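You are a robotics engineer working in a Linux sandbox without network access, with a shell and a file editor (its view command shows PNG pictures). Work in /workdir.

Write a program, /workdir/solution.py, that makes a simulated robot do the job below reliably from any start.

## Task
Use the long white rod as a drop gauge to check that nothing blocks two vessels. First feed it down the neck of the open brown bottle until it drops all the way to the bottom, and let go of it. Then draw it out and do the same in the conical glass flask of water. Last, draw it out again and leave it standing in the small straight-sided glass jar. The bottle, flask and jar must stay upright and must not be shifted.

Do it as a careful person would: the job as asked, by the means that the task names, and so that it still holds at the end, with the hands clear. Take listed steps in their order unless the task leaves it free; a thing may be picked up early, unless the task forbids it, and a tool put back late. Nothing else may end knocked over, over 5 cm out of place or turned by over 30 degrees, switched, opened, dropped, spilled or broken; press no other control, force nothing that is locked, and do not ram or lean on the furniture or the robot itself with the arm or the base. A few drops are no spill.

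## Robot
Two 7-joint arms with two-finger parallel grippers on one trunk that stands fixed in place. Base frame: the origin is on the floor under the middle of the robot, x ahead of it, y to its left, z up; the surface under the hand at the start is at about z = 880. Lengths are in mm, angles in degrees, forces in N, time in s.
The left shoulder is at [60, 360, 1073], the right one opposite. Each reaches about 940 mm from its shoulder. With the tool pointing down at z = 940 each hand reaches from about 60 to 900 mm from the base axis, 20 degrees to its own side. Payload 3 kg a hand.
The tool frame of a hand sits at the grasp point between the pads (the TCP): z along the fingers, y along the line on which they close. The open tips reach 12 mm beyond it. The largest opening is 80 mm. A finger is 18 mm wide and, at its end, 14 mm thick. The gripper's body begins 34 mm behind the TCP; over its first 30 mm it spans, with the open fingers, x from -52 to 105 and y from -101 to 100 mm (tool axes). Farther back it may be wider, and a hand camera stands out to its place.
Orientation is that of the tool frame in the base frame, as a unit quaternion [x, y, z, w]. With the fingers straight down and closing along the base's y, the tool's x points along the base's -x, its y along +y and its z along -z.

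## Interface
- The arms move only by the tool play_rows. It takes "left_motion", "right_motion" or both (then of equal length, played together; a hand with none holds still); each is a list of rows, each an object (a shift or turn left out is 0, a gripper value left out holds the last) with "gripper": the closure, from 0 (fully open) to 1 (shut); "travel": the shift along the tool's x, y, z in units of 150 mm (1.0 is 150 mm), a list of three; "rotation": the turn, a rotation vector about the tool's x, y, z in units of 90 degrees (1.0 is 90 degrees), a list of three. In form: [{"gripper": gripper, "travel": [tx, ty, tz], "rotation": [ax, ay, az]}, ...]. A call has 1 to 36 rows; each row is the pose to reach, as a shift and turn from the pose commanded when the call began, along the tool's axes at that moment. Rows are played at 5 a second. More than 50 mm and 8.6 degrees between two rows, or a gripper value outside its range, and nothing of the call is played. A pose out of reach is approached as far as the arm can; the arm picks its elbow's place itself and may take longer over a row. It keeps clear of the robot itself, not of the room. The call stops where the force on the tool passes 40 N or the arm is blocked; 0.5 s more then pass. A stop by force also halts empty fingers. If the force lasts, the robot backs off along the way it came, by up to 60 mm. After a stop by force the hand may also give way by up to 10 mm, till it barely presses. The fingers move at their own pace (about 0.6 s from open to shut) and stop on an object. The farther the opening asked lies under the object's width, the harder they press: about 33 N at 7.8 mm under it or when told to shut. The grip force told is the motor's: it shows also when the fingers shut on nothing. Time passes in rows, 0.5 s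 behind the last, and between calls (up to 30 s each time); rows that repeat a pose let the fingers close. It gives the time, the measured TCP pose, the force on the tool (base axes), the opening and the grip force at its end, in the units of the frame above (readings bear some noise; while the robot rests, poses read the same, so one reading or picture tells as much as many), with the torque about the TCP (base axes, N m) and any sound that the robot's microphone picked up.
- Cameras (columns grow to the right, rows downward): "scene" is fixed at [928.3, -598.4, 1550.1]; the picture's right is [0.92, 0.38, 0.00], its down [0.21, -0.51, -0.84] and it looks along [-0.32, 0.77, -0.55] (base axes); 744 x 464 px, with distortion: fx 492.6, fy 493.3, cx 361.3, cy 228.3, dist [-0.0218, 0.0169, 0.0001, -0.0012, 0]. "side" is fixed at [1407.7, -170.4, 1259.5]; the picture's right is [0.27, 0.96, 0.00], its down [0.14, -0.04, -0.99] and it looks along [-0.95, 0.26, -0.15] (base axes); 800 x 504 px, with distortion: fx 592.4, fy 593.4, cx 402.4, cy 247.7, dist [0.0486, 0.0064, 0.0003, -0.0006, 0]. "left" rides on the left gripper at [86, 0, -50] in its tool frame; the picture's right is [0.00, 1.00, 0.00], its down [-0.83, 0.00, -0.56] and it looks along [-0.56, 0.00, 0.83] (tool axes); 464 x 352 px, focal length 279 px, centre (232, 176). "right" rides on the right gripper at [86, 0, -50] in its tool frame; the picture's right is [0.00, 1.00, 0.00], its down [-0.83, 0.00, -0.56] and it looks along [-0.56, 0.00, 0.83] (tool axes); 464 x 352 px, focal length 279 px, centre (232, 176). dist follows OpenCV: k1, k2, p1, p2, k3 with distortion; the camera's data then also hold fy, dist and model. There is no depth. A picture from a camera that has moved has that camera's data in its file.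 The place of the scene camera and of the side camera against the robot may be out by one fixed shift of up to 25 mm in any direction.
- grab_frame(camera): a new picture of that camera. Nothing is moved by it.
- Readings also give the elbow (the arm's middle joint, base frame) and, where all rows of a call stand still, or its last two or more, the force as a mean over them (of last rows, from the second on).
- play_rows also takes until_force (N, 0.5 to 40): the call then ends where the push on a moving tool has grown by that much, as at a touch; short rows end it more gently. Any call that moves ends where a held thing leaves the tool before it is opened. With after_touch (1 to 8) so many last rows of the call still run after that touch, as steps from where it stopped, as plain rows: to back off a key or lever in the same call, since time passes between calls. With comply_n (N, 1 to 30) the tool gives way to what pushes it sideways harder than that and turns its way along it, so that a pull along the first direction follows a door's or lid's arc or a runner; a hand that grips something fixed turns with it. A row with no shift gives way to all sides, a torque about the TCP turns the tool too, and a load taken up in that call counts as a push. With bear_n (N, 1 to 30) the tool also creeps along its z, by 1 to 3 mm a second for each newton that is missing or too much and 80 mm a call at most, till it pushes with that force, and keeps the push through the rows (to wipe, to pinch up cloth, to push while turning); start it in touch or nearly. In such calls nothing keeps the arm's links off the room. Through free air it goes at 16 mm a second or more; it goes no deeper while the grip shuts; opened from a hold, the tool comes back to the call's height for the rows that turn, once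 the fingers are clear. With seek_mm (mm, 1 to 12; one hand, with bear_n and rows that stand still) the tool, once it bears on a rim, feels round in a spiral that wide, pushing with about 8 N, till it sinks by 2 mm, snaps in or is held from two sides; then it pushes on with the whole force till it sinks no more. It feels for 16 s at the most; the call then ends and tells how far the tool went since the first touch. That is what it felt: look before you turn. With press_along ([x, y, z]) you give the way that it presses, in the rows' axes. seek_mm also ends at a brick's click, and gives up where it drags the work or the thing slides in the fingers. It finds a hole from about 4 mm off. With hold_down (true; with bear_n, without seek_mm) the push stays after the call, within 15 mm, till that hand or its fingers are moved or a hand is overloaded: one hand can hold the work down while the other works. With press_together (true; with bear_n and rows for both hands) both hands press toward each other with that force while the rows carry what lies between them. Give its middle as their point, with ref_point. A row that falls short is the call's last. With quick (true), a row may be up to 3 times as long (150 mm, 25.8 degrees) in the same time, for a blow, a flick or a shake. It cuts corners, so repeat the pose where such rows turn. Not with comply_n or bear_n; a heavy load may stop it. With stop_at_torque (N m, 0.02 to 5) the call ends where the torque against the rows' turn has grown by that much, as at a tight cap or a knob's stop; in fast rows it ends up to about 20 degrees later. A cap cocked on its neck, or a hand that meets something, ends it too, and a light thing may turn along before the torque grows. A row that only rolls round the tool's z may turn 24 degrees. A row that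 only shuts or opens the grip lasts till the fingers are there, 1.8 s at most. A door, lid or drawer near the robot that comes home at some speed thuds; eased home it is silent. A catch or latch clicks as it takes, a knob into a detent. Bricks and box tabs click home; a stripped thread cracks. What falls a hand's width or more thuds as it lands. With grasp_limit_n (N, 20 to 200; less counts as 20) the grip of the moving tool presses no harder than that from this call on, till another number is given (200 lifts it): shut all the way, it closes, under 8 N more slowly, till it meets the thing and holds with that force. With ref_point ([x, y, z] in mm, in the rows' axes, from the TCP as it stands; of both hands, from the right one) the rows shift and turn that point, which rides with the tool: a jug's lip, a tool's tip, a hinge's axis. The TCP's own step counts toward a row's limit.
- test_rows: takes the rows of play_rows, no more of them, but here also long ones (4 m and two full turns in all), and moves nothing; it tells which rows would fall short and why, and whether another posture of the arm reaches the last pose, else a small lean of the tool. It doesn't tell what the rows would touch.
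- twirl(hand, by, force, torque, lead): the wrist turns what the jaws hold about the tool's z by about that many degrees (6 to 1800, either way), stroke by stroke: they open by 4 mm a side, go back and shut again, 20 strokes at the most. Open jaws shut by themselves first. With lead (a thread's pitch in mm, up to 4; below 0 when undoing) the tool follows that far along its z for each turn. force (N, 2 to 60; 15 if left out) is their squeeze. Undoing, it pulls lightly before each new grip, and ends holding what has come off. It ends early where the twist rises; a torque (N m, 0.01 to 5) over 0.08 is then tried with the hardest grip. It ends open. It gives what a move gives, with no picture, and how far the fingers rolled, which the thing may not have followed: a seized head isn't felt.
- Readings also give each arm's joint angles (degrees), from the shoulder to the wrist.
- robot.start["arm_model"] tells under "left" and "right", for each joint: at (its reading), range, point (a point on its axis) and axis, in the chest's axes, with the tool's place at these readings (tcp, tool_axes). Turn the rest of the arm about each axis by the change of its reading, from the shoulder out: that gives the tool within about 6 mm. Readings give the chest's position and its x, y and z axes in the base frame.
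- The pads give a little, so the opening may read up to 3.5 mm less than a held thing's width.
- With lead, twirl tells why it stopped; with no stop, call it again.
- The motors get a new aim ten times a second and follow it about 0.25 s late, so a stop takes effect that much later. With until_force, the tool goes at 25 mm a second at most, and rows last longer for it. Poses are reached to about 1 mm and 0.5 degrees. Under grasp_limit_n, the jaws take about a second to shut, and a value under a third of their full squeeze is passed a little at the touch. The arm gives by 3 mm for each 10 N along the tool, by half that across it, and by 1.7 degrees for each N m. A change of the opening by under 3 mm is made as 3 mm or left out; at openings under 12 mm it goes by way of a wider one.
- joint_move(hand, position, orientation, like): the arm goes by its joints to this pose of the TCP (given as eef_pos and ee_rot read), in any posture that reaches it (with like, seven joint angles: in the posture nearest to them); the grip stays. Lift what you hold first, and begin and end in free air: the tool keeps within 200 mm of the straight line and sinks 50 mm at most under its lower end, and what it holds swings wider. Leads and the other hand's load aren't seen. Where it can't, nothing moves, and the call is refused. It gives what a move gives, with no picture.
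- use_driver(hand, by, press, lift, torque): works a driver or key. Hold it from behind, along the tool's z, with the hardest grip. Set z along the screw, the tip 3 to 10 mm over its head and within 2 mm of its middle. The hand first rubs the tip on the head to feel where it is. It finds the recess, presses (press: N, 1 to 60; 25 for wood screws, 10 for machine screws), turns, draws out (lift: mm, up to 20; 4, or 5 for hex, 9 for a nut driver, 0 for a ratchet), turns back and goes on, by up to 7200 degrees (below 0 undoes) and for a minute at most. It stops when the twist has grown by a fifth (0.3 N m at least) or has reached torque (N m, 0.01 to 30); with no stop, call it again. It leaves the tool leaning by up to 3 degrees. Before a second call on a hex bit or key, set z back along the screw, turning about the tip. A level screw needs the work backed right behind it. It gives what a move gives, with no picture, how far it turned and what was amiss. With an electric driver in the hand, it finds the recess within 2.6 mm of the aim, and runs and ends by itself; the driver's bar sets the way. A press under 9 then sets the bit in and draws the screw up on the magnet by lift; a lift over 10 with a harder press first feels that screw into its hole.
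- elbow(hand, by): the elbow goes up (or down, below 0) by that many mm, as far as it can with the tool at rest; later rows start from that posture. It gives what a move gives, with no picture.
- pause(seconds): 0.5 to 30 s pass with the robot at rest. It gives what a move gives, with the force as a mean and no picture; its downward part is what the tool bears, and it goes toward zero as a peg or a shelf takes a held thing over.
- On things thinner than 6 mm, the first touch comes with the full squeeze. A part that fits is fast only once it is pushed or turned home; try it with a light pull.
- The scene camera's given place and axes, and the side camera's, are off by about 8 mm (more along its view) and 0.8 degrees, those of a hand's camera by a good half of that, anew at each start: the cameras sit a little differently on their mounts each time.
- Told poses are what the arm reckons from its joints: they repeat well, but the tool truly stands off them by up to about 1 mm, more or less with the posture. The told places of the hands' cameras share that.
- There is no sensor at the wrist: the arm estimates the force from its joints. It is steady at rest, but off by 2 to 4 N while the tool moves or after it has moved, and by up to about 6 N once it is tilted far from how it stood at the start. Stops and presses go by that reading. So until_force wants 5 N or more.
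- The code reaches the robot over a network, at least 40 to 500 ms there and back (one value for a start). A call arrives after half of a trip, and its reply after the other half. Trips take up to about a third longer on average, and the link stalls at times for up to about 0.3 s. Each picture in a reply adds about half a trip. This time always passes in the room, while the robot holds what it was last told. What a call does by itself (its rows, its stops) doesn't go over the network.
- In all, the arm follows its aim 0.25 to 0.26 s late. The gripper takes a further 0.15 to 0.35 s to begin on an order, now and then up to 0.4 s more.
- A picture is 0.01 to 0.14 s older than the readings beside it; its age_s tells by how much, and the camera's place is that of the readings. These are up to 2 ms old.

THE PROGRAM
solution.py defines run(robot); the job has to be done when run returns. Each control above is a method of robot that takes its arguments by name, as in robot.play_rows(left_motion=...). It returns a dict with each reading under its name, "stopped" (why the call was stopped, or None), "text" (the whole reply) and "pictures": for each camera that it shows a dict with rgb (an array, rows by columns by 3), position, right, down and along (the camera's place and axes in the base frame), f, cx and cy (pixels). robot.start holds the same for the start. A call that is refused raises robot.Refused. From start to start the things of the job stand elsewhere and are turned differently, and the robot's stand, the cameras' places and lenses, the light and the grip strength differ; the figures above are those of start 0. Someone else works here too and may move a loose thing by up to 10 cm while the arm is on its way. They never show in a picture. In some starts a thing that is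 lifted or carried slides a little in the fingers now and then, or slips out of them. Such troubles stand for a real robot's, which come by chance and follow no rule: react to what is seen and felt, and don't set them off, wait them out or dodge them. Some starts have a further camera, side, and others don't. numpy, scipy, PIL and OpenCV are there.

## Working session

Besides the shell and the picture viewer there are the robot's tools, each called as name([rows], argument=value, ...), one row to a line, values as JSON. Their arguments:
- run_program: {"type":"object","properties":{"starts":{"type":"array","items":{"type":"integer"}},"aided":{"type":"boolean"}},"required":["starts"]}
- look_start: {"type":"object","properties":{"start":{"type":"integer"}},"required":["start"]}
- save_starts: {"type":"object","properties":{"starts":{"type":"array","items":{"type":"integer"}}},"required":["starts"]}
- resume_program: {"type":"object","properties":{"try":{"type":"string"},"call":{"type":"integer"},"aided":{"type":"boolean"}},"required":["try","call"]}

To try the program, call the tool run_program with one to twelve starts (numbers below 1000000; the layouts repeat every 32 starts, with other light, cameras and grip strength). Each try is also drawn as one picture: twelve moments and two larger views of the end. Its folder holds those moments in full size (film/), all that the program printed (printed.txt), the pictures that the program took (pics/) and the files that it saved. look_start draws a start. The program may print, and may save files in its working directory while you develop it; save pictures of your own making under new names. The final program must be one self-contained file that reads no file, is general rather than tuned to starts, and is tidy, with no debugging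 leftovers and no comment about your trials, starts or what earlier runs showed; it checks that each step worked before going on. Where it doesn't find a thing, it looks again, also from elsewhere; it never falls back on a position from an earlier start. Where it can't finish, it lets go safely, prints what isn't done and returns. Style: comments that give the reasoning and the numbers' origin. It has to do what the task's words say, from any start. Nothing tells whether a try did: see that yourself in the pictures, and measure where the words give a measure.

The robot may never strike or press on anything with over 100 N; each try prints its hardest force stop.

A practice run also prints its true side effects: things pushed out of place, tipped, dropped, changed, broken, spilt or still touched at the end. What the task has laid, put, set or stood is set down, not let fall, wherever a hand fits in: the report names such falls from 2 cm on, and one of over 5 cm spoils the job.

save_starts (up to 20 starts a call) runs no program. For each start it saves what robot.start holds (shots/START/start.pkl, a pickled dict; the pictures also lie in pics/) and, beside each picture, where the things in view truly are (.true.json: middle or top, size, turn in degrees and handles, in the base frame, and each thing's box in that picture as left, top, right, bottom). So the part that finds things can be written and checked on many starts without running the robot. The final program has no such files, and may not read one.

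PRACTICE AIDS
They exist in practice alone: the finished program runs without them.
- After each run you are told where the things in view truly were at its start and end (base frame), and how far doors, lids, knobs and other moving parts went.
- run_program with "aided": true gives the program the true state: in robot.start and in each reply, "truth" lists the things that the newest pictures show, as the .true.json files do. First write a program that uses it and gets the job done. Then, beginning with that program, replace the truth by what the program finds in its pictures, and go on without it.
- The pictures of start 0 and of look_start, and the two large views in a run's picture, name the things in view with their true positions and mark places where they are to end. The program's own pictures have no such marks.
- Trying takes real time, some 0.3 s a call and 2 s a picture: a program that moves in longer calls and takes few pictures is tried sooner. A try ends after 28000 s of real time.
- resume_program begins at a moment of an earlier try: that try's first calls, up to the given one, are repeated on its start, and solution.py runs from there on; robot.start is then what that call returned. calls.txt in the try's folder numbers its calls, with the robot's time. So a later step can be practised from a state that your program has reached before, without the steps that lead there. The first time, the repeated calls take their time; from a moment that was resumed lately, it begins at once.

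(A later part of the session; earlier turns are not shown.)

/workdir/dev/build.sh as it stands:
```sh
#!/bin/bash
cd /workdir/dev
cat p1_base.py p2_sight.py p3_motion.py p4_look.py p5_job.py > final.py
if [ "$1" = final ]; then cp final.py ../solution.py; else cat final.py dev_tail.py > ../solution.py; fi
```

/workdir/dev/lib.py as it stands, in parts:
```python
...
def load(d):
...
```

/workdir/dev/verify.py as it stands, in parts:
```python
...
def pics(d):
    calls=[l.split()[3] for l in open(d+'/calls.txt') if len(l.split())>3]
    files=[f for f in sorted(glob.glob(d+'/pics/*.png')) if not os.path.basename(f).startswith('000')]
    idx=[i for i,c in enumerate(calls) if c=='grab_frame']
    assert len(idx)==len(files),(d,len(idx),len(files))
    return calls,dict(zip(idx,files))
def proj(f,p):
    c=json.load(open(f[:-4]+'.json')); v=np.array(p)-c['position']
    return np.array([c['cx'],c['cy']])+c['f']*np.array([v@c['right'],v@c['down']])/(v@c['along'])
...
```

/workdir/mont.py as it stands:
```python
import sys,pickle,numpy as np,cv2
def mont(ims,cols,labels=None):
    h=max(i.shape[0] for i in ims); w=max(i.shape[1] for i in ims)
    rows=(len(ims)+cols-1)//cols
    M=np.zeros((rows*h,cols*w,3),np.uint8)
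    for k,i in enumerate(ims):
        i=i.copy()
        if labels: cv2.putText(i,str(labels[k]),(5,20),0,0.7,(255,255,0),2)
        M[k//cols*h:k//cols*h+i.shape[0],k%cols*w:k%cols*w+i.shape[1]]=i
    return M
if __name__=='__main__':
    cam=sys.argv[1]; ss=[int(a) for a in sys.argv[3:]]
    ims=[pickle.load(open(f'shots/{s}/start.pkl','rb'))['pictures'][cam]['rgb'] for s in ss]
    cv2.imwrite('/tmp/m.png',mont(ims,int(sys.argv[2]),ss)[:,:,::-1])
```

View /tmp/v3.png

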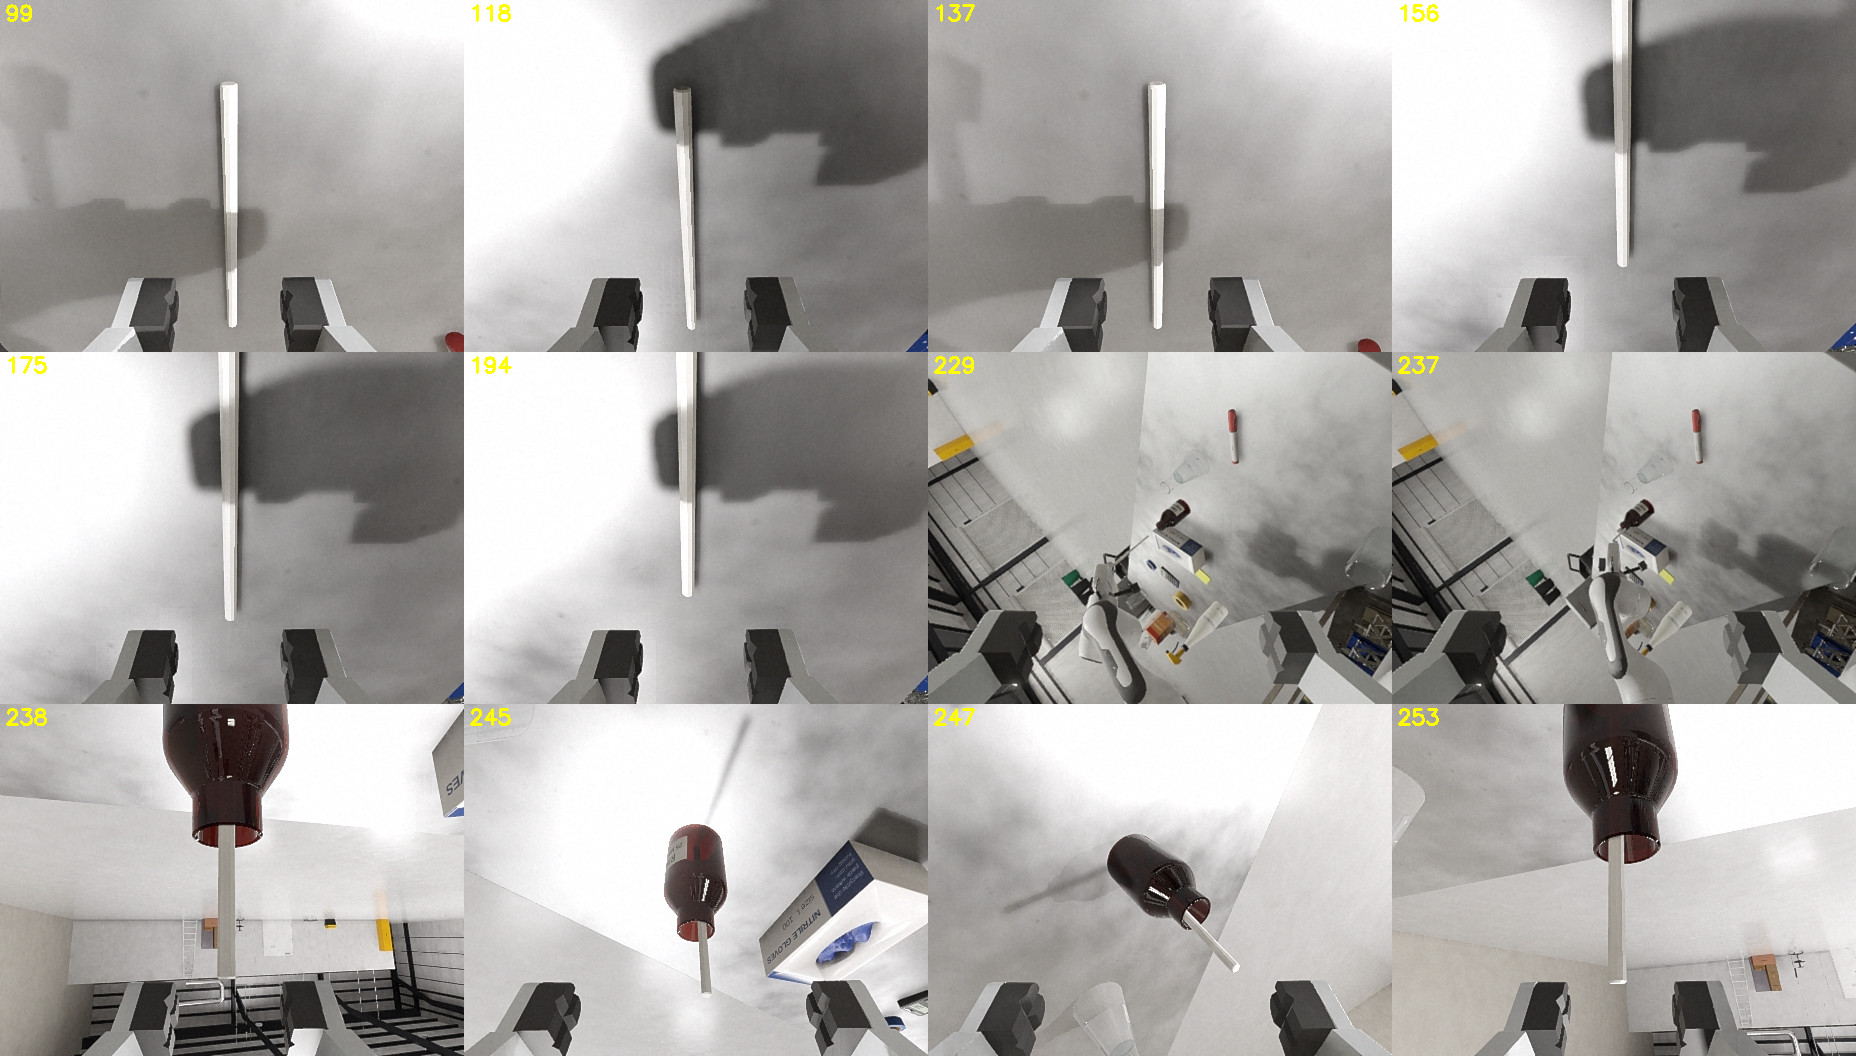

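run_program(starts=[178], aided=true)

```text
start 178: the program ran to its end; ended at 473 s after 212 calls; force stops 0; side effects: none; picture: runs/023_start178/film.png
truly, at the start (base frame, mm): white stirring rod middle [365.0, 512.0, 884.0], turned 15.0 degrees; lab bottle middle [614.0, 865.0, 948.0], turned 34.0 degrees; conical flask middle [687.0, 623.0, 952.0], turned 2.0 degrees; rod jar middle [308.0, 313.0, 935.0], turned -49.0 degrees
truly, at the end (base frame, mm): white stirring rod middle [313.0, 337.0, 988.0], turned -121.0 degrees; lab bottle middle [614.0, 865.0, 948.0], turned 34.0 degrees; conical flask middle [687.0, 623.0, 952.0], turned 2.0 degrees; rod jar middle [308.0, 313.0, 935.0], turned -49.0 degrees
87 Setback: the rod slipped out of the fingers.
103  MOVED white stirring rod [365.0, 512.0, 884.0]->[362.0, 526.0, 884.0]
104  MOVED white stirring rod [362.0, 526.0, 884.0]->[351.0, 575.0, 884.0]
149 The rod went down to the bottom of the bottle and stands there.
179 The rod went down to the bottom of the flask and stands there.
209 The rod went down to the bottom of the jar and stands there.
```

```bash
cd /workdir/runs; grep -A3 "shift<pick_up  p=" 023_start178/trace.txt | cut -c1-330; cd /workdir/dev; export OMP_NUM_THREADS=1; python3 - <<'E'
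import glob,pickle,numpy as np,os
from scipy.spatial.transform import Rotation as R
np.set_printoptions(precision=1,suppress=True,linewidth=170)
rows=[]
for d in sorted(glob.glob('/workdir/runs/01[3789]_*')+glob.glob('/workdir/runs/023_*')):
    try: log=pickle.load(open(d+'/log.pkl','rb'))['log']
    except Exception: continue
    for a,b in zip(log,log[1:]):
        if a['where']=='jaws<grip<pick_up' and b['where'].endswith('shift<pick_up'):
            h='left' if 'left_motion' in a['kw'] else 'right'; r=a['rep']
            t=a['truth']['white stirring rod']; loc=(np.array(t['centre'])-r[h+'_eef_pos'])@R.from_quat(r[h+'_ee_rot']).as_matrix()
            rows.append((b['rep'][h+'_opening']<4,os.path.basename(d),r[h+'_opening'],r[h+'_gripper_force'],loc,b['rep'][h+'_eef_pos'][2]-r[h+'_eef_pos'][2]))
for r in sorted(rows,key=lambda r:(not r[0],r[1])): print(*r[:5],round(r[5]))
E
```

```text
85 166.3 play_rows left glide<shift<pick_up  p=[354.0, 554.1, 894.0] F=[0.0, -0.7, -0.3] o=36.0 g=0.0 q=[-42, -13, 10, 165, 5, 28, 68] ROD [365.0, 512.0, 884.0] 15.0 90
86 168.6 play_rows left jaws<grip<pick_up  p=[354.1, 554.2, 893.9] F=[0.2, -0.6, -0.6] o=6.5 g=35.0 q=[-42, -13, 10, 165, 5, 28, 68] ROD [366.0, 512.0, 884.0] 15.0 90
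87 170.0 play_rows left glide<shift<pick_up stopped in row 4 (left hand): the held thing left the tool; the commanded pose is now the measured one p=[353.7, 553.0, 941.7] F=[-0.3, -0.7, 0.0] o=0.0 g=27.0 q=[-41, -22, 9, 163, 5, 39, 68] ROD [365.0, 512.0, 884.0] 15.0 90 inhand_err=[-7.9  0.  47.7]
   PRINT Setback: the rod slipped out of the fingers.
--
107 217.2 play_rows left glide<shift<pick_up  p=[348.6, 588.9, 893.5] F=[-1.0, -1.3, 0.1] o=36.3 g=0.0 q=[-20, -11, -21, 162, -8, 29, -108] ROD [351.0, 575.0, 884.0] 15.0 90
108 219.7 play_rows left jaws<grip<pick_up  p=[348.6, 588.8, 893.4] F=[-0.5, -1.7, 0.8] o=6.5 g=35.1 q=[-20, -11, -20, 162, -8, 28, -107] ROD [352.0, 575.0, 884.0] 15.0 90
109 223.4 play_rows left glide<shift<pick_up  p=[348.6, 589.2, 1078.6] F=[-0.3, -1.3, -1.9] o=6.5 g=35.4 q=[-21, -34, -16, 149, -10, 64, -105] ROD [352.0, 576.0, 1069.0] 15.0 90 inhand_err=[36.2 -0.1  0.4]
110 227.4 joint_move left swing<travel_alone<pass_over  p=[403.2, 515.6, 1077.8] F=[-0.1, -0.6, 0.1] o=6.5 g=34.8 q=[-26, -6, -5, 123, 12, 100, -106] ROD [405.0, 499.0, 1076.0] 9.0 69 inhand_err=[35.7  0.1 -0.2]
111 229.7 joint_move right swing<swing<look<pass_over  p=[575.6, -108.7, 1322.7] F=[-1.6, -0.8, -1.7] o=80.0 g=0.1 q=[22, -13, 1, 106, 10, 59, 23] ROD [405.0, 499.0, 1076.0] 10.0 69 inhand_err=[35.3  0.  -0. ]
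112 232.8 joint_move right swing<swing<look<pass_over  p=[348.0, 350.4, 1210.9] F=[-1.6, -0.5, -1.1] o=80.0 g=0.1 q=[64, 19, 2, 87, 20, 37, 46] ROD [405.0, 499.0, 1076.0] 9.0 69 inhand_err=[35.8 -0.1 -0.2]
True 017_start21 6.6 26.7 [44.8 -0.3  9.9] 140
True 017_start22 6.7 21.2 [-48.7   0.3   9.4] 147
True 017_start9 6.7 25.0 [49.8  0.  10. ] 44
True 017_start9 6.7 25.0 [49.4 -0.5  9.8] 48
True 018_start62 6.6 29.4 [42.8 -0.6  9.3] 108
True 018_start64 6.7 23.3 [-45.6   0.    9.3] 91
True 018_start64 6.7 23.9 [-26.3  -0.9   9. ] 48
True 018_start65 6.8 21.5 [26.2 -0.2  9.3] 131
True 018_start69 6.5 27.5 [-49.   -0.3   9.8] 85
True 019_start61 6.6 21.5 [50.9 -0.2  9.7] 44
True 019_start75 6.5 33.5 [-47.9  -0.6   9.7] 108
True 019_start79 6.6 32.0 [47.   0.1  9.3] 184
True 019_start79 6.6 32.1 [50.5  0.5  9.4] 51
True 023_start178 6.5 35.0 [43.8 -0.3 10. ] 48
False 013_start13 6.3 45.1 [-48.6   0.4   8.8] 185
False 013_start33 6.7 28.8 [22.4  0.   9.6] 185
False 013_start34 6.3 37.4 [-47.8   0.2   9.4] 185
False 013_start35 6.5 33.0 [-48.5   0.3   9.1] 186
False 013_start36 6.5 32.2 [44.2  0.2  9.2] 186
False 013_start38 6.8 22.1 [-49.1   0.2   9.7] 185
False 013_start39 6.4 41.2 [-47.6  -0.3   9.3] 185
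False 013_start40 6.7 22.1 [45.6  0.2  9.4] 185
False 017_start15 6.4 39.2 [-28.7   0.4   9.8] 186
False 017_start19 6.5 37.8 [-47.2  -0.2   9.6] 186
False 017_start20 6.4 37.1 [44.7  0.   9.6] 185
False 017_start21 6.6 26.5 [-28.3  -0.1   9.3] 185
False 017_start22 6.7 21.3 [45.5  0.   9. ] 185
False 017_start23 6.5 32.7 [42.8 -0.2 10.3] 185
False 017_start24 6.6 29.8 [44.4 -0.4  9.4] 185
False 017_start25 6.5 29.7 [-47.1  -0.4   9.4] 185
False 017_start50 6.7 21.7 [-83.8  -0.2   9.3] 185
False 017_start9 6.7 25.4 [48.2 -0.4  9.4] 185
False 018_start58 6.5 39.8 [46.4  0.1  9.2] 185
False 018_start59 6.6 25.1 [-48.2  -0.    9.6] 186
False 018_start60 6.8 23.7 [41.1 -0.3  9.7] 185
False 018_start61 6.6 22.4 [51.7  0.3  9.1] 186
False 018_start62 6.6 29.3 [41.5 -0.6  9.6] 185
False 018_start63 6.5 30.6 [-48.3  -0.   10. ] 185
False 018_start64 6.7 24.1 [-26.   -0.2   9. ] 186
False 018_start65 6.5 20.5 [68.9 -0.2 -6.8] 186
False 018_start66 6.6 30.6 [-46.3   0.1   9.2] 185
False 018_start67 6.7 23.4 [45.8 -0.2 10.6] 185
False 018_start68 6.5 42.3 [50.5  0.5  9.8] 185
False 018_start69 6.5 28.2 [41.6  0.1  9.4] 186
False 018_start69 6.5 27.7 [-48.3   0.4   9.3] 185
False 019_start58 6.5 40.5 [41.9  0.1  9.2] 185
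False 019_start60 6.8 24.3 [48.   0.3  9.5] 185
False 019_start61 6.6 22.3 [51.3 -0.   9.2] 185
False 019_start70 6.6 29.2 [42.7  0.4  9.5] 185
False 019_start71 6.5 41.8 [-47.4   0.3   9. ] 186
False 019_start72 6.5 39.8 [43.9  0.1  9.6] 185
False 019_start73 6.5 34.1 [42.5 -0.1  9.4] 185
False 019_start74 6.3 41.3 [-48.2  -0.4   9. ] 186
False 019_start75 6.5 33.0 [-46.9   0.3   9.9] 184
False 019_start76 6.6 21.9 [43.8  0.1  9.7] 185
False 019_start78 6.3 42.1 [23.2  0.6  9.6] 184
False 019_start79 6.6 32.3 [-28.    0.1   9.4] 185
False 023_start178 6.5 35.1 [-14.3  -0.3   9.3] 185
```

```bash
cd /workdir/dev; ./build.sh final; md5sum /workdir/solution.py final_v1.py; grep -n -E "open\(|import |pickle|/workdir|truth" /workdir/solution.py
```

```text
10363a7e034255515401002d50069553  /workdir/solution.py
10363a7e034255515401002d50069553  final_v1.py
15:import itertools
17:import cv2
18:import numpy as np
19:from scipy.optimize import least_squares
20:from scipy.spatial.transform import Rotation
```

run_program(starts=[2003,2010,2024,2037,2046,2051,2062,2075,2089,2094,2100,2113], aided=false)

```text
start 2003: the program ran to its end; ended at 299 s after 152 calls; force stops 0; side effects: none; picture: runs/024_start2003/film.png
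truly, at the start (base frame, mm): white stirring rod middle [620.0, 53.0, 884.0], turned -30.0 degrees; lab bottle middle [654.0, 299.0, 948.0], turned 119.0 degrees; conical flask middle [913.0, 15.0, 952.0], turned -93.0 degrees; rod jar middle [532.0, -270.0, 935.0], turned -69.0 degrees
truly, at the end (base frame, mm): white stirring rod middle [530.0, -246.0, 987.0], turned -113.0 degrees; lab bottle middle [654.0, 299.0, 948.0], turned 119.0 degrees; conical flask middle [913.0, 15.0, 952.0], turned -93.0 degrees; rod jar middle [532.0, -270.0, 935.0], turned -69.0 degrees
Setback: the fingers did not close on the rod.
The rod went down to the bottom of the bottle and stands there.
The rod went down to the bottom of the flask and stands there.
The rod went down to the bottom of the jar and stands there.

start 2010: the program ran to its end; ended at 286 s after 139 calls; force stops 0; side effects: none; picture: runs/024_start2010/film.png
truly, at the start (base frame, mm): white stirring rod middle [520.0, 53.0, 884.0], turned -30.0 degrees; lab bottle middle [772.0, 291.0, 948.0], turned 139.0 degrees; conical flask middle [813.0, -76.0, 952.0], turned 15.0 degrees; rod jar middle [533.0, -293.0, 935.0], turned 49.0 degrees
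truly, at the end (base frame, mm): white stirring rod middle [516.0, -312.0, 987.0], turned 14.0 degrees; lab bottle middle [772.0, 291.0, 948.0], turned 139.0 degrees; conical flask middle [813.0, -76.0, 952.0], turned 15.0 degrees; rod jar middle [533.0, -293.0, 935.0], turned 49.0 degrees
truly, parts that move: yellow spray bottle trigger turns from 0 (shut) to 20 (open) degrees: -0 at the start, -0 to -0 on the way, -0 at the end
The rod went down to the bottom of the bottle and stands there.
The rod went down to the bottom of the flask and stands there.
The rod went down to the bottom of the jar and stands there.

start 2024: the program ran to its end; ended at 278 s after 139 calls; force stops 0; side effects: none; picture: runs/024_start2024/film.png
truly, at the start (base frame, mm): white stirring rod middle [620.0, 53.0, 884.0], turned -30.0 degrees; lab bottle middle [768.0, 248.0, 948.0], turned 171.0 degrees; conical flask middle [927.0, 99.0, 952.0], turned 30.0 degrees; rod jar middle [709.0, -201.0, 935.0], turned -112.0 degrees
truly, at the end (base frame, mm): white stirring rod middle [700.0, -178.0, 988.0], turned 66.0 degrees; lab bottle middle [768.0, 248.0, 948.0], turned 171.0 degrees; conical flask middle [927.0, 99.0, 952.0], turned 30.0 degrees; rod jar middle [709.0, -201.0, 935.0], turned -112.0 degrees
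The rod went down to the bottom of the bottle and stands there.
The rod went down to the bottom of the flask and stands there.
The rod went down to the bottom of the jar and stands there.

start 2037: the program ran to its end; ended at 306 s after 135 calls; force stops 0; side effects: none; picture: runs/024_start2037/film.png
truly, at the start (base frame, mm): white stirring rod middle [570.0, 53.0, 884.0], turned -30.0 degrees; lab bottle middle [823.0, 114.0, 948.0], turned 78.0 degrees; conical flask middle [651.0, 249.0, 952.0], turned -134.0 degrees; rod jar middle [514.0, -257.0, 935.0], turned 108.0 degrees
truly, at the end (base frame, mm): white stirring rod middle [506.0, -233.0, 988.0], turned -33.0 degrees; lab bottle middle [823.0, 114.0, 948.0], turned 78.0 degrees; conical flask middle [651.0, 249.0, 952.0], turned -134.0 degrees; rod jar middle [514.0, -257.0, 935.0], turned 108.0 degrees
The rod went down to the bottom of the bottle and stands there.
The rod went down to the bottom of the flask and stands there.
The rod went down to the bottom of the jar and stands there.

start 2046: the program ran to its end; ended at 263 s after 132 calls; force stops 0; side effects: none; picture: runs/024_start2046/film.png
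truly, at the start (base frame, mm): white stirring rod middle [620.0, 53.0, 884.0], turned -30.0 degrees; lab bottle middle [810.0, 76.0, 948.0], turned -91.0 degrees; conical flask middle [790.0, -70.0, 952.0], turned 96.0 degrees; rod jar middle [425.0, -189.0, 935.0], turned -18.0 degrees
truly, at the end (base frame, mm): white stirring rod middle [424.0, -164.0, 987.0], turned -51.0 degrees; lab bottle middle [810.0, 76.0, 948.0], turned -90.0 degrees; conical flask middle [790.0, -70.0, 952.0], turned 96.0 degrees; rod jar middle [425.0, -189.0, 935.0], turned -18.0 degrees
The rod went down to the bottom of the bottle and stands there.
The rod went down to the bottom of the flask and stands there.
The rod went down to the bottom of the jar and stands there.

start 2051: the program ran to its end; ended at 353 s after 157 calls; force stops 0; side effects: none; picture: runs/024_start2051/film.png
truly, at the start (base frame, mm): white stirring rod middle [620.0, 53.0, 884.0], turned -30.0 degrees; lab bottle middle [886.0, 270.0, 948.0], turned -45.0 degrees; conical flask middle [868.0, -6.0, 952.0], turned 8.0 degrees; rod jar middle [669.0, -200.0, 935.0], turned 177.0 degrees
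truly, at the end (base frame, mm): white stirring rod middle [661.0, -176.0, 988.0], turned -126.0 degrees; lab bottle middle [886.0, 270.0, 948.0], turned -45.0 degrees; conical flask middle [868.0, -6.0, 952.0], turned 8.0 degrees; rod jar middle [669.0, -200.0, 935.0], turned 177.0 degrees
Setback: the fingers did not close on the rod.
The rod went down to the bottom of the bottle and stands there.
The rod went down to the bottom of the flask and stands there.
The rod went down to the bottom of the jar and stands there.

start 2062: the program ran to its end; ended at 320 s after 138 calls; force stops 0; side effects: none; picture: runs/024_start2062/film.png
truly, at the start (base frame, mm): white stirring rod middle [620.0, 103.0, 884.0], turned -30.0 degrees; lab bottle middle [634.0, 355.0, 948.0], turned -79.0 degrees; conical flask middle [789.0, -10.0, 952.0], turned -156.0 degrees; rod jar middle [509.0, -33.0, 935.0], turned 64.0 degrees
truly, at the end (base frame, mm): white stirring rod middle [498.0, -56.0, 987.0], turned -78.0 degrees; lab bottle middle [634.0, 355.0, 948.0], turned -79.0 degrees; conical flask middle [789.0, -10.0, 952.0], turned -156.0 degrees; rod jar middle [509.0, -33.0, 935.0], turned 64.0 degrees
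The rod went down to the bottom of the bottle and stands there.
The rod went down to the bottom of the flask and stands there.
The rod went down to the bottom of the jar and stands there.

start 2075: the program ran to its end; ended at 398 s after 175 calls; force stops 0; side effects: none; picture: runs/024_start2075/film.png
truly, at the start (base frame, mm): white stirring rod middle [620.0, 53.0, 884.0], turned -30.0 degrees; lab bottle middle [866.0, 302.0, 948.0], turned 86.0 degrees; conical flask middle [857.0, 91.0, 952.0], turned 10.0 degrees; rod jar middle [662.0, -252.0, 935.0], turned 150.0 degrees; marker pen middle [784.0, -203.0, 889.0], turned -90.0 degrees
truly, at the end (base frame, mm): white stirring rod middle [656.0, -228.0, 987.0], turned -180.0 degrees; lab bottle middle [866.0, 302.0, 948.0], turned 86.0 degrees; conical flask middle [857.0, 91.0, 952.0], turned 10.0 degrees; rod jar middle [662.0, -252.0, 935.0], turned 150.0 degrees
truly, parts that move: yellow spray bottle trigger turns from 0 (shut) to 20 (open) degrees: -0 at the start, -0 to -0 on the way, -0 at the end
Setback: the rod slipped out of the fingers.
Setback: the fingers did not close on the rod.
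The rod went down to the bottom of the bottle and stands there.
The rod went down to the bottom of the flask and stands there.
The rod went down to the bottom of the jar and stands there.

start 2089: the program ran to its end; ended at 291 s after 140 calls; force stops 0; side effects: none; picture: runs/024_start2089/film.png
truly, at the start (base frame, mm): white stirring rod middle [670.0, 53.0, 884.0], turned -30.0 degrees; lab bottle middle [896.0, -59.0, 948.0], turned 169.0 degrees; conical flask middle [799.0, 246.0, 952.0], turned 61.0 degrees; rod jar middle [558.0, -78.0, 935.0], turned -94.0 degrees
truly, at the end (base frame, mm): white stirring rod middle [545.0, -57.0, 988.0], turned -77.0 degrees; lab bottle middle [896.0, -59.0, 948.0], turned 169.0 degrees; conical flask middle [799.0, 246.0, 952.0], turned 61.0 degrees; rod jar middle [558.0, -78.0, 935.0], turned -94.0 degrees
The rod went down to the bottom of the bottle and stands there.
The rod went down to the bottom of the flask and stands there.
The rod went down to the bottom of the jar and stands there.

start 2094: the program ran to its end; ended at 314 s after 159 calls; force stops 0; side effects: none; picture: runs/024_start2094/film.png
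truly, at the start (base frame, mm): white stirring rod middle [620.0, 103.0, 884.0], turned -30.0 degrees; lab bottle middle [634.0, 355.0, 948.0], turned -79.0 degrees; conical flask middle [789.0, -10.0, 952.0], turned -156.0 degrees; rod jar middle [509.0, -33.0, 935.0], turned 64.0 degrees
truly, at the end (base frame, mm): white stirring rod middle [498.0, -56.0, 987.0], turned -114.0 degrees; lab bottle middle [634.0, 355.0, 948.0], turned -79.0 degrees; conical flask middle [789.0, -10.0, 952.0], turned -156.0 degrees; rod jar middle [509.0, -33.0, 935.0], turned 64.0 degrees
Setback: the rod slipped out of the fingers.
The rod went down to the bottom of the bottle and stands there.
The rod went down to the bottom of the flask and stands there.
The rod went down to the bottom of the jar and stands there.

start 2100: the program ran to its end; ended at 259 s after 134 calls; force stops 0; side effects: none; picture: runs/024_start2100/film.png
truly, at the start (base frame, mm): white stirring rod middle [620.0, 53.0, 884.0], turned -30.0 degrees; lab bottle middle [787.0, 306.0, 948.0], turned 13.0 degrees; conical flask middle [817.0, 50.0, 952.0], turned 95.0 degrees; rod jar middle [660.0, -321.0, 935.0], turned 66.0 degrees
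truly, at the end (base frame, mm): white stirring rod middle [644.0, -339.0, 987.0], turned -13.0 degrees; lab bottle middle [787.0, 306.0, 948.0], turned 13.0 degrees; conical flask middle [817.0, 50.0, 952.0], turned 95.0 degrees; rod jar middle [660.0, -321.0, 935.0], turned 66.0 degrees
truly, parts that move: yellow spray bottle trigger turns from 0 (shut) to 20 (open) degrees: -0 at the start, -0 to -0 on the way, -0 at the end
The rod went down to the bottom of the bottle and stands there.
The rod went down to the bottom of the flask and stands there.
The rod went down to the bottom of the jar and stands there.

start 2113: the program ran to its end; ended at 286 s after 141 calls; force stops 0; side effects: none; picture: runs/024_start2113/film.png
truly, at the start (base frame, mm): white stirring rod middle [620.0, 103.0, 884.0], turned -30.0 degrees; lab bottle middle [880.0, 259.0, 948.0], turned -120.0 degrees; conical flask middle [780.0, -4.0, 952.0], turned 40.0 degrees; rod jar middle [510.0, 34.0, 935.0], turned 91.0 degrees; marker pen middle [784.0, -153.0, 889.0], turned -90.0 degrees
truly, at the end (base frame, mm): white stirring rod middle [501.0, 11.0, 988.0], turned -73.0 degrees; lab bottle middle [880.0, 259.0, 948.0], turned -120.0 degrees; conical flask middle [780.0, -4.0, 952.0], turned 40.0 degrees; rod jar middle [510.0, 34.0, 935.0], turned 91.0 degrees
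The rod went down to the bottom of the bottle and stands there.
The rod went down to the bottom of the flask and stands there.
The rod went down to the bottom of the jar and stands there.
```

```bash
cd /workdir/dev; python3 verify.py /tmp/v1.png ../runs/024_start20[0-5]?; python3 verify.py /tmp/v2.png ../runs/024_start20[6-9]? ../runs/024_start21??; cd ../runs; F=$(ls 02[0124]_*/printed.txt); echo tries $(echo $F | wc -w); cat $F | grep Setback | sort | uniq -c; echo slip tries $(grep -l slipped $F | wc -l); echo miss tries $(grep -l "did not close" $F | wc -l); echo "miss or gone" $(grep -l -E "did not close|no longer" $F | wc -l); grep -c "Not done" $F | grep -v ":0"; md5sum /workdir/solution.py; cd ../dev; python3 - <<'E'
import sys; sys.path[:0]=['/workdir','/workdir/dev']
from verify import *
ims=[];labels=[]
start={'021_start120':(570,3,0),'021_start123':(620,53,0),'024_start2003':(620,53,0),'024_start2051':(620,53,0),'024_start2075':(620,53,1)}
for s,(x,y,k) in start.items():
    d=f'/workdir/runs/{s}'; calls,files=pics(d)
    picks=[i for i in files if calls[i-1]=='play_rows' and calls[i+1:i+5]==['play_rows']*4 and i-1 not in files]
    after=[i for i in files if i>picks[k]][0]
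    for i,l in((picks[k],'before the miss'),(after,'after the miss')):
        im=cv2.imread(files[i])[:,:,::-1].copy()
        for t in np.linspace(-100,100,11):
            p=proj(files[i],[x+t*np.cos(np.radians(60)),y+t*np.sin(np.radians(60)),884]); cv2.circle(im,p.astype(int).tolist(),2,(255,0,0),-1)
        ims.append(im);labels.append(f'{s[9:]} {l}')
cv2.imwrite('/tmp/v3.png',mont(ims,4,labels)[:,:,::-1])
E
```

```text
024_start2003 [94, 122, 148]
024_start2010 [75, 104, 133]
024_start2024 [75, 105, 135]
024_start2037 [75, 101, 128]
024_start2046 [74, 101, 128]
024_start2051 [97, 126, 153]
024_start2062 [74, 106, 133]
024_start2075 [116, 145, 171]
024_start2089 [75, 104, 135]
024_start2094 [97, 127, 154]
024_start2100 [73, 102, 130]
024_start2113 [79, 111, 138]
tries 48
     10 Setback: the fingers did not close on the rod.
      2 Setback: the rod is no longer where it lay.
      1 Setback: the rod is not seen in the bottle.
     17 Setback: the rod slipped out of the fingers.
slip tries 10
miss tries 10
miss or gone 12
10363a7e034255515401002d50069553  /workdir/solution.py
```

View /tmp/v1.png

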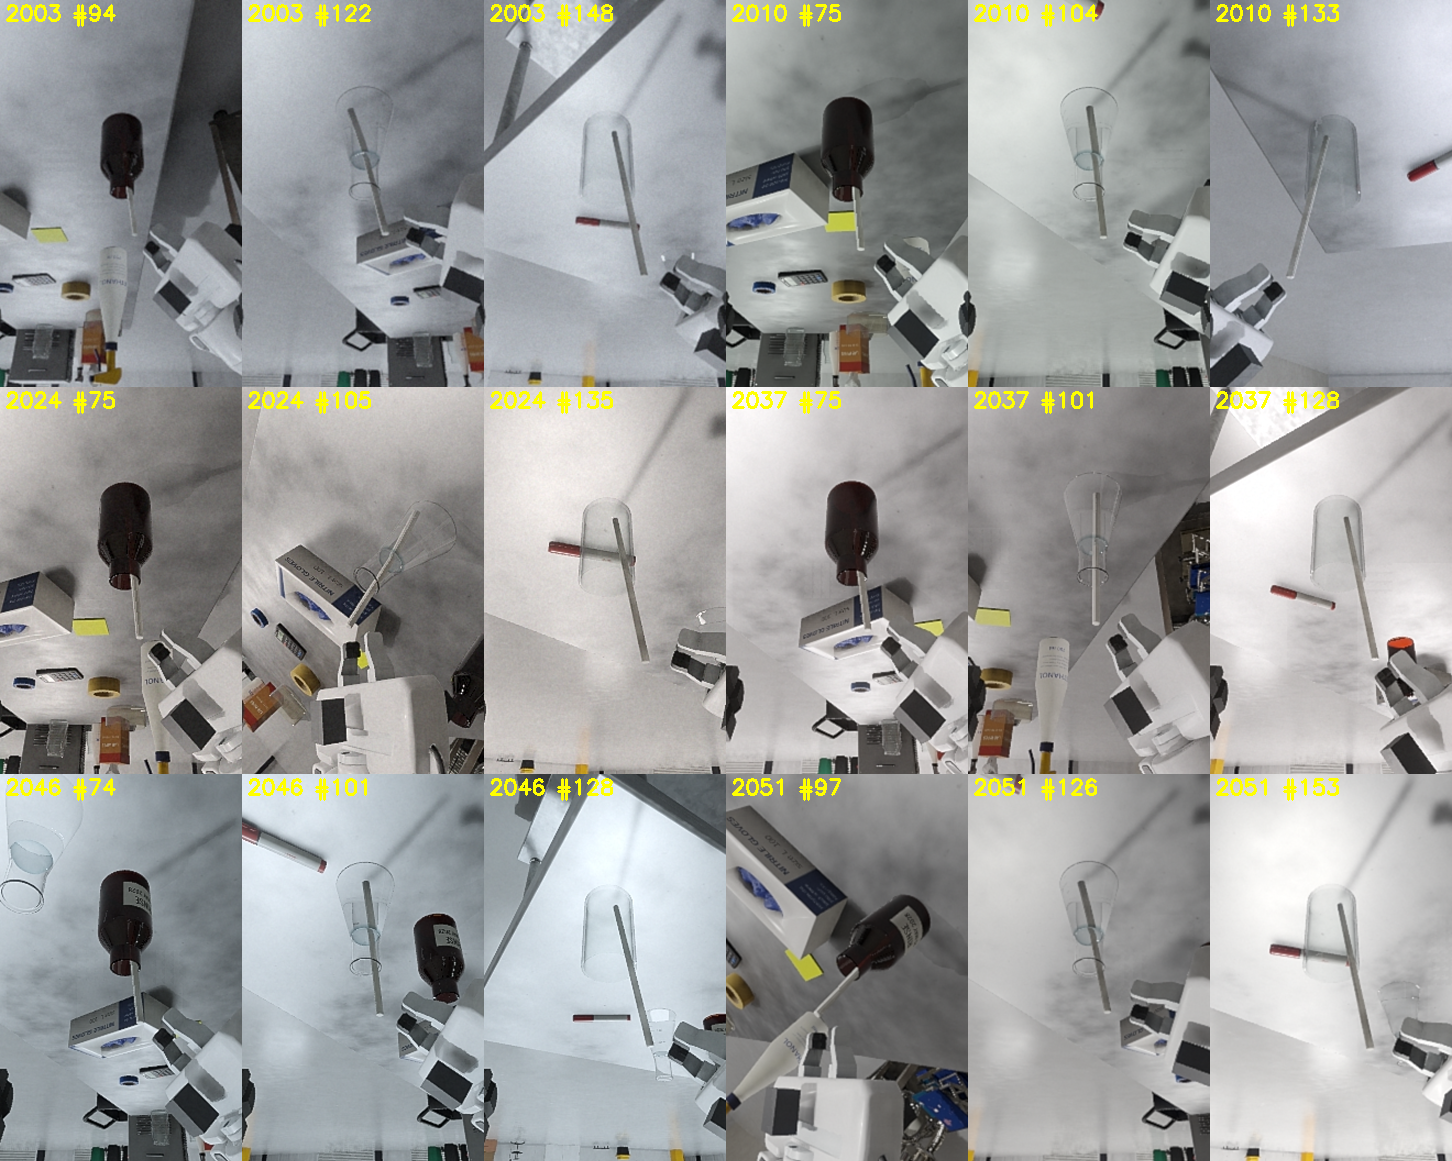

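View /tmp/v2.png

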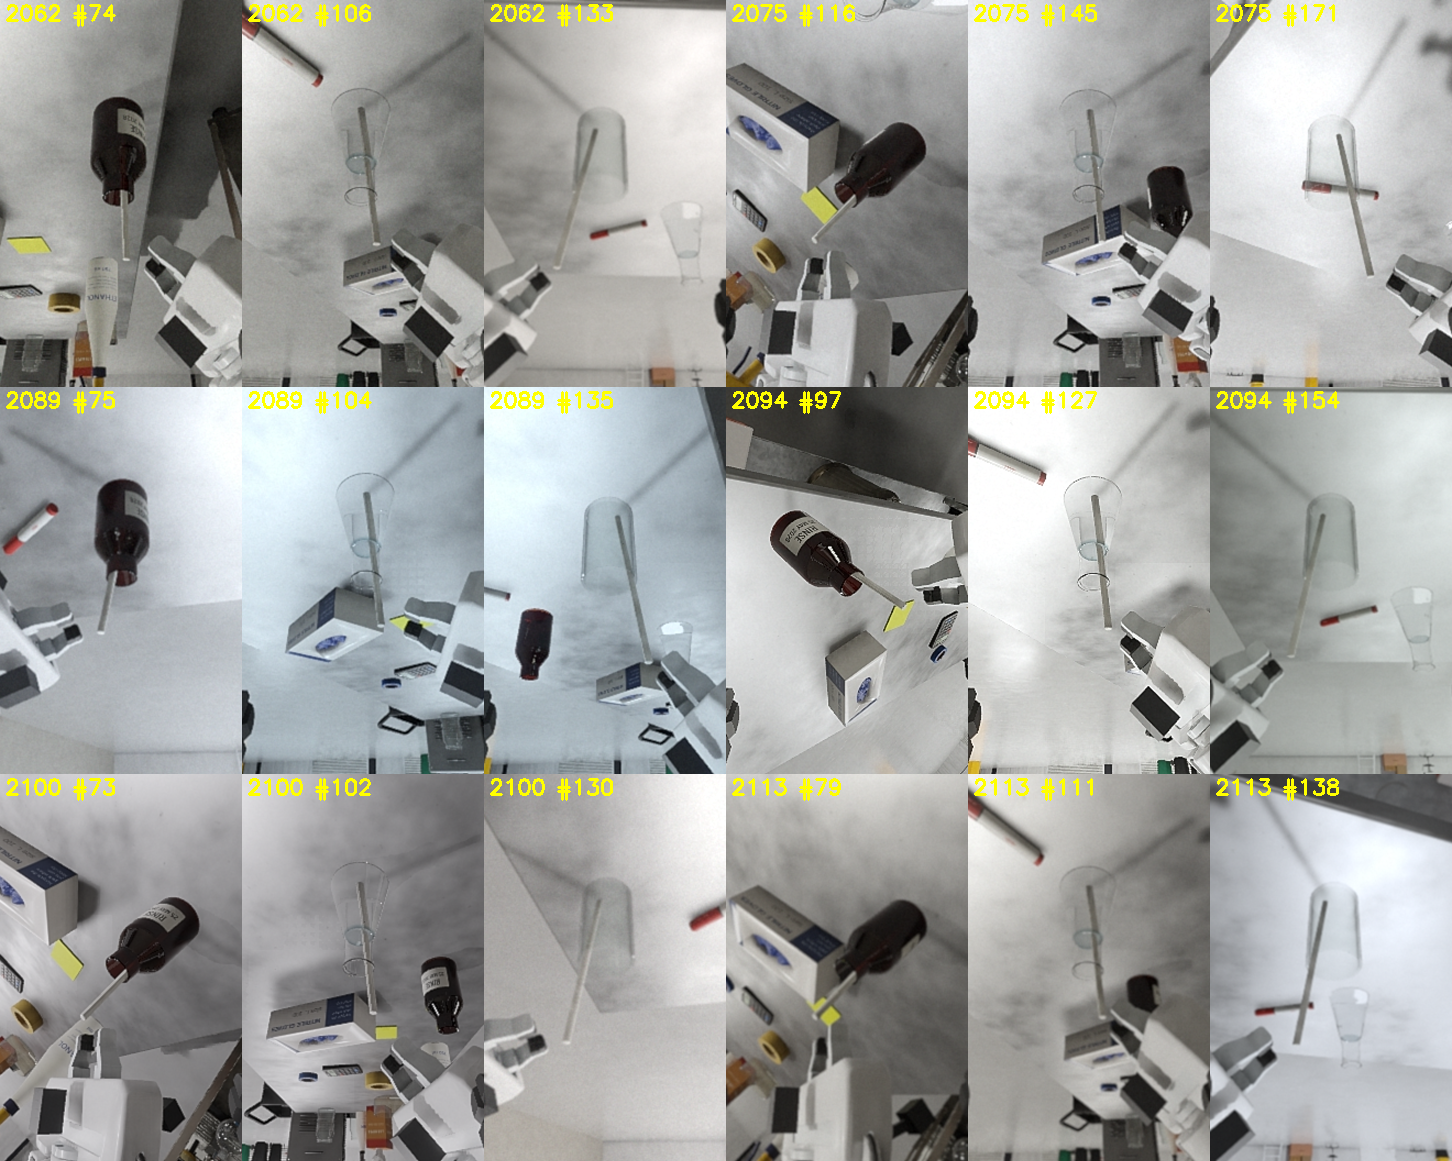

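View /tmp/v3.png

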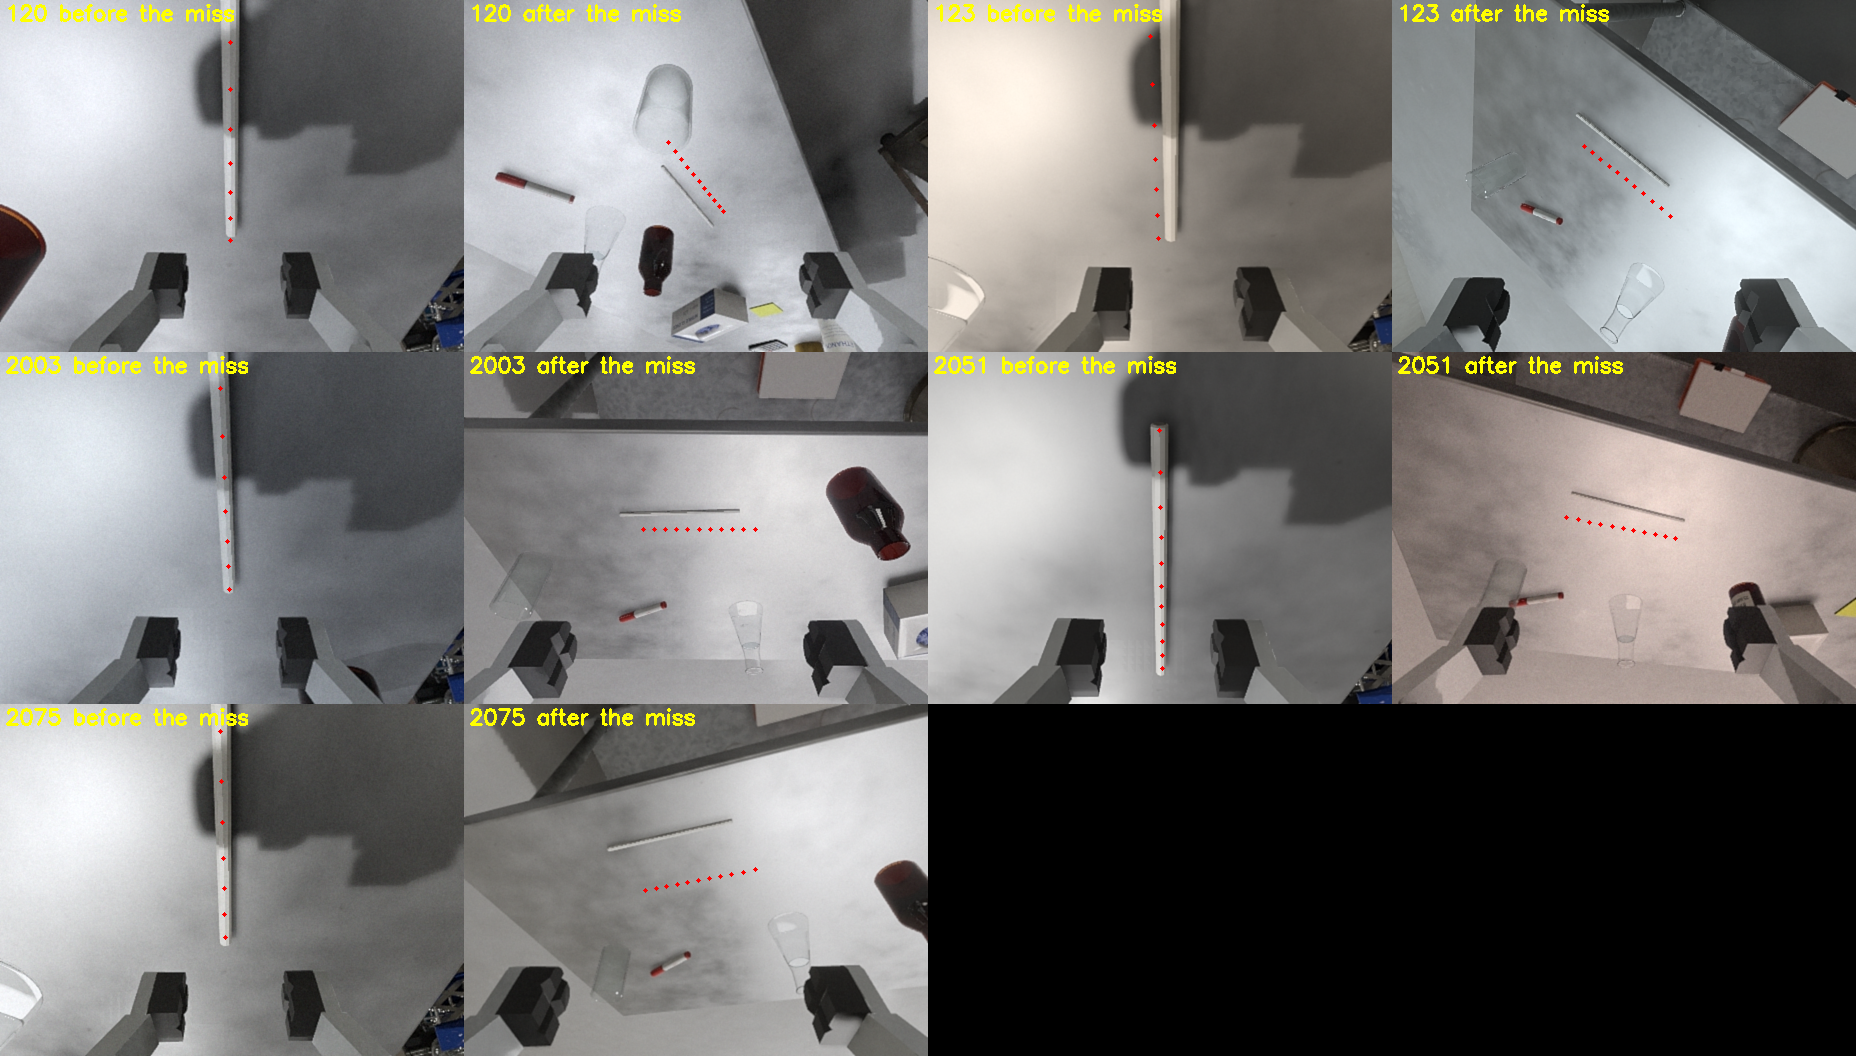

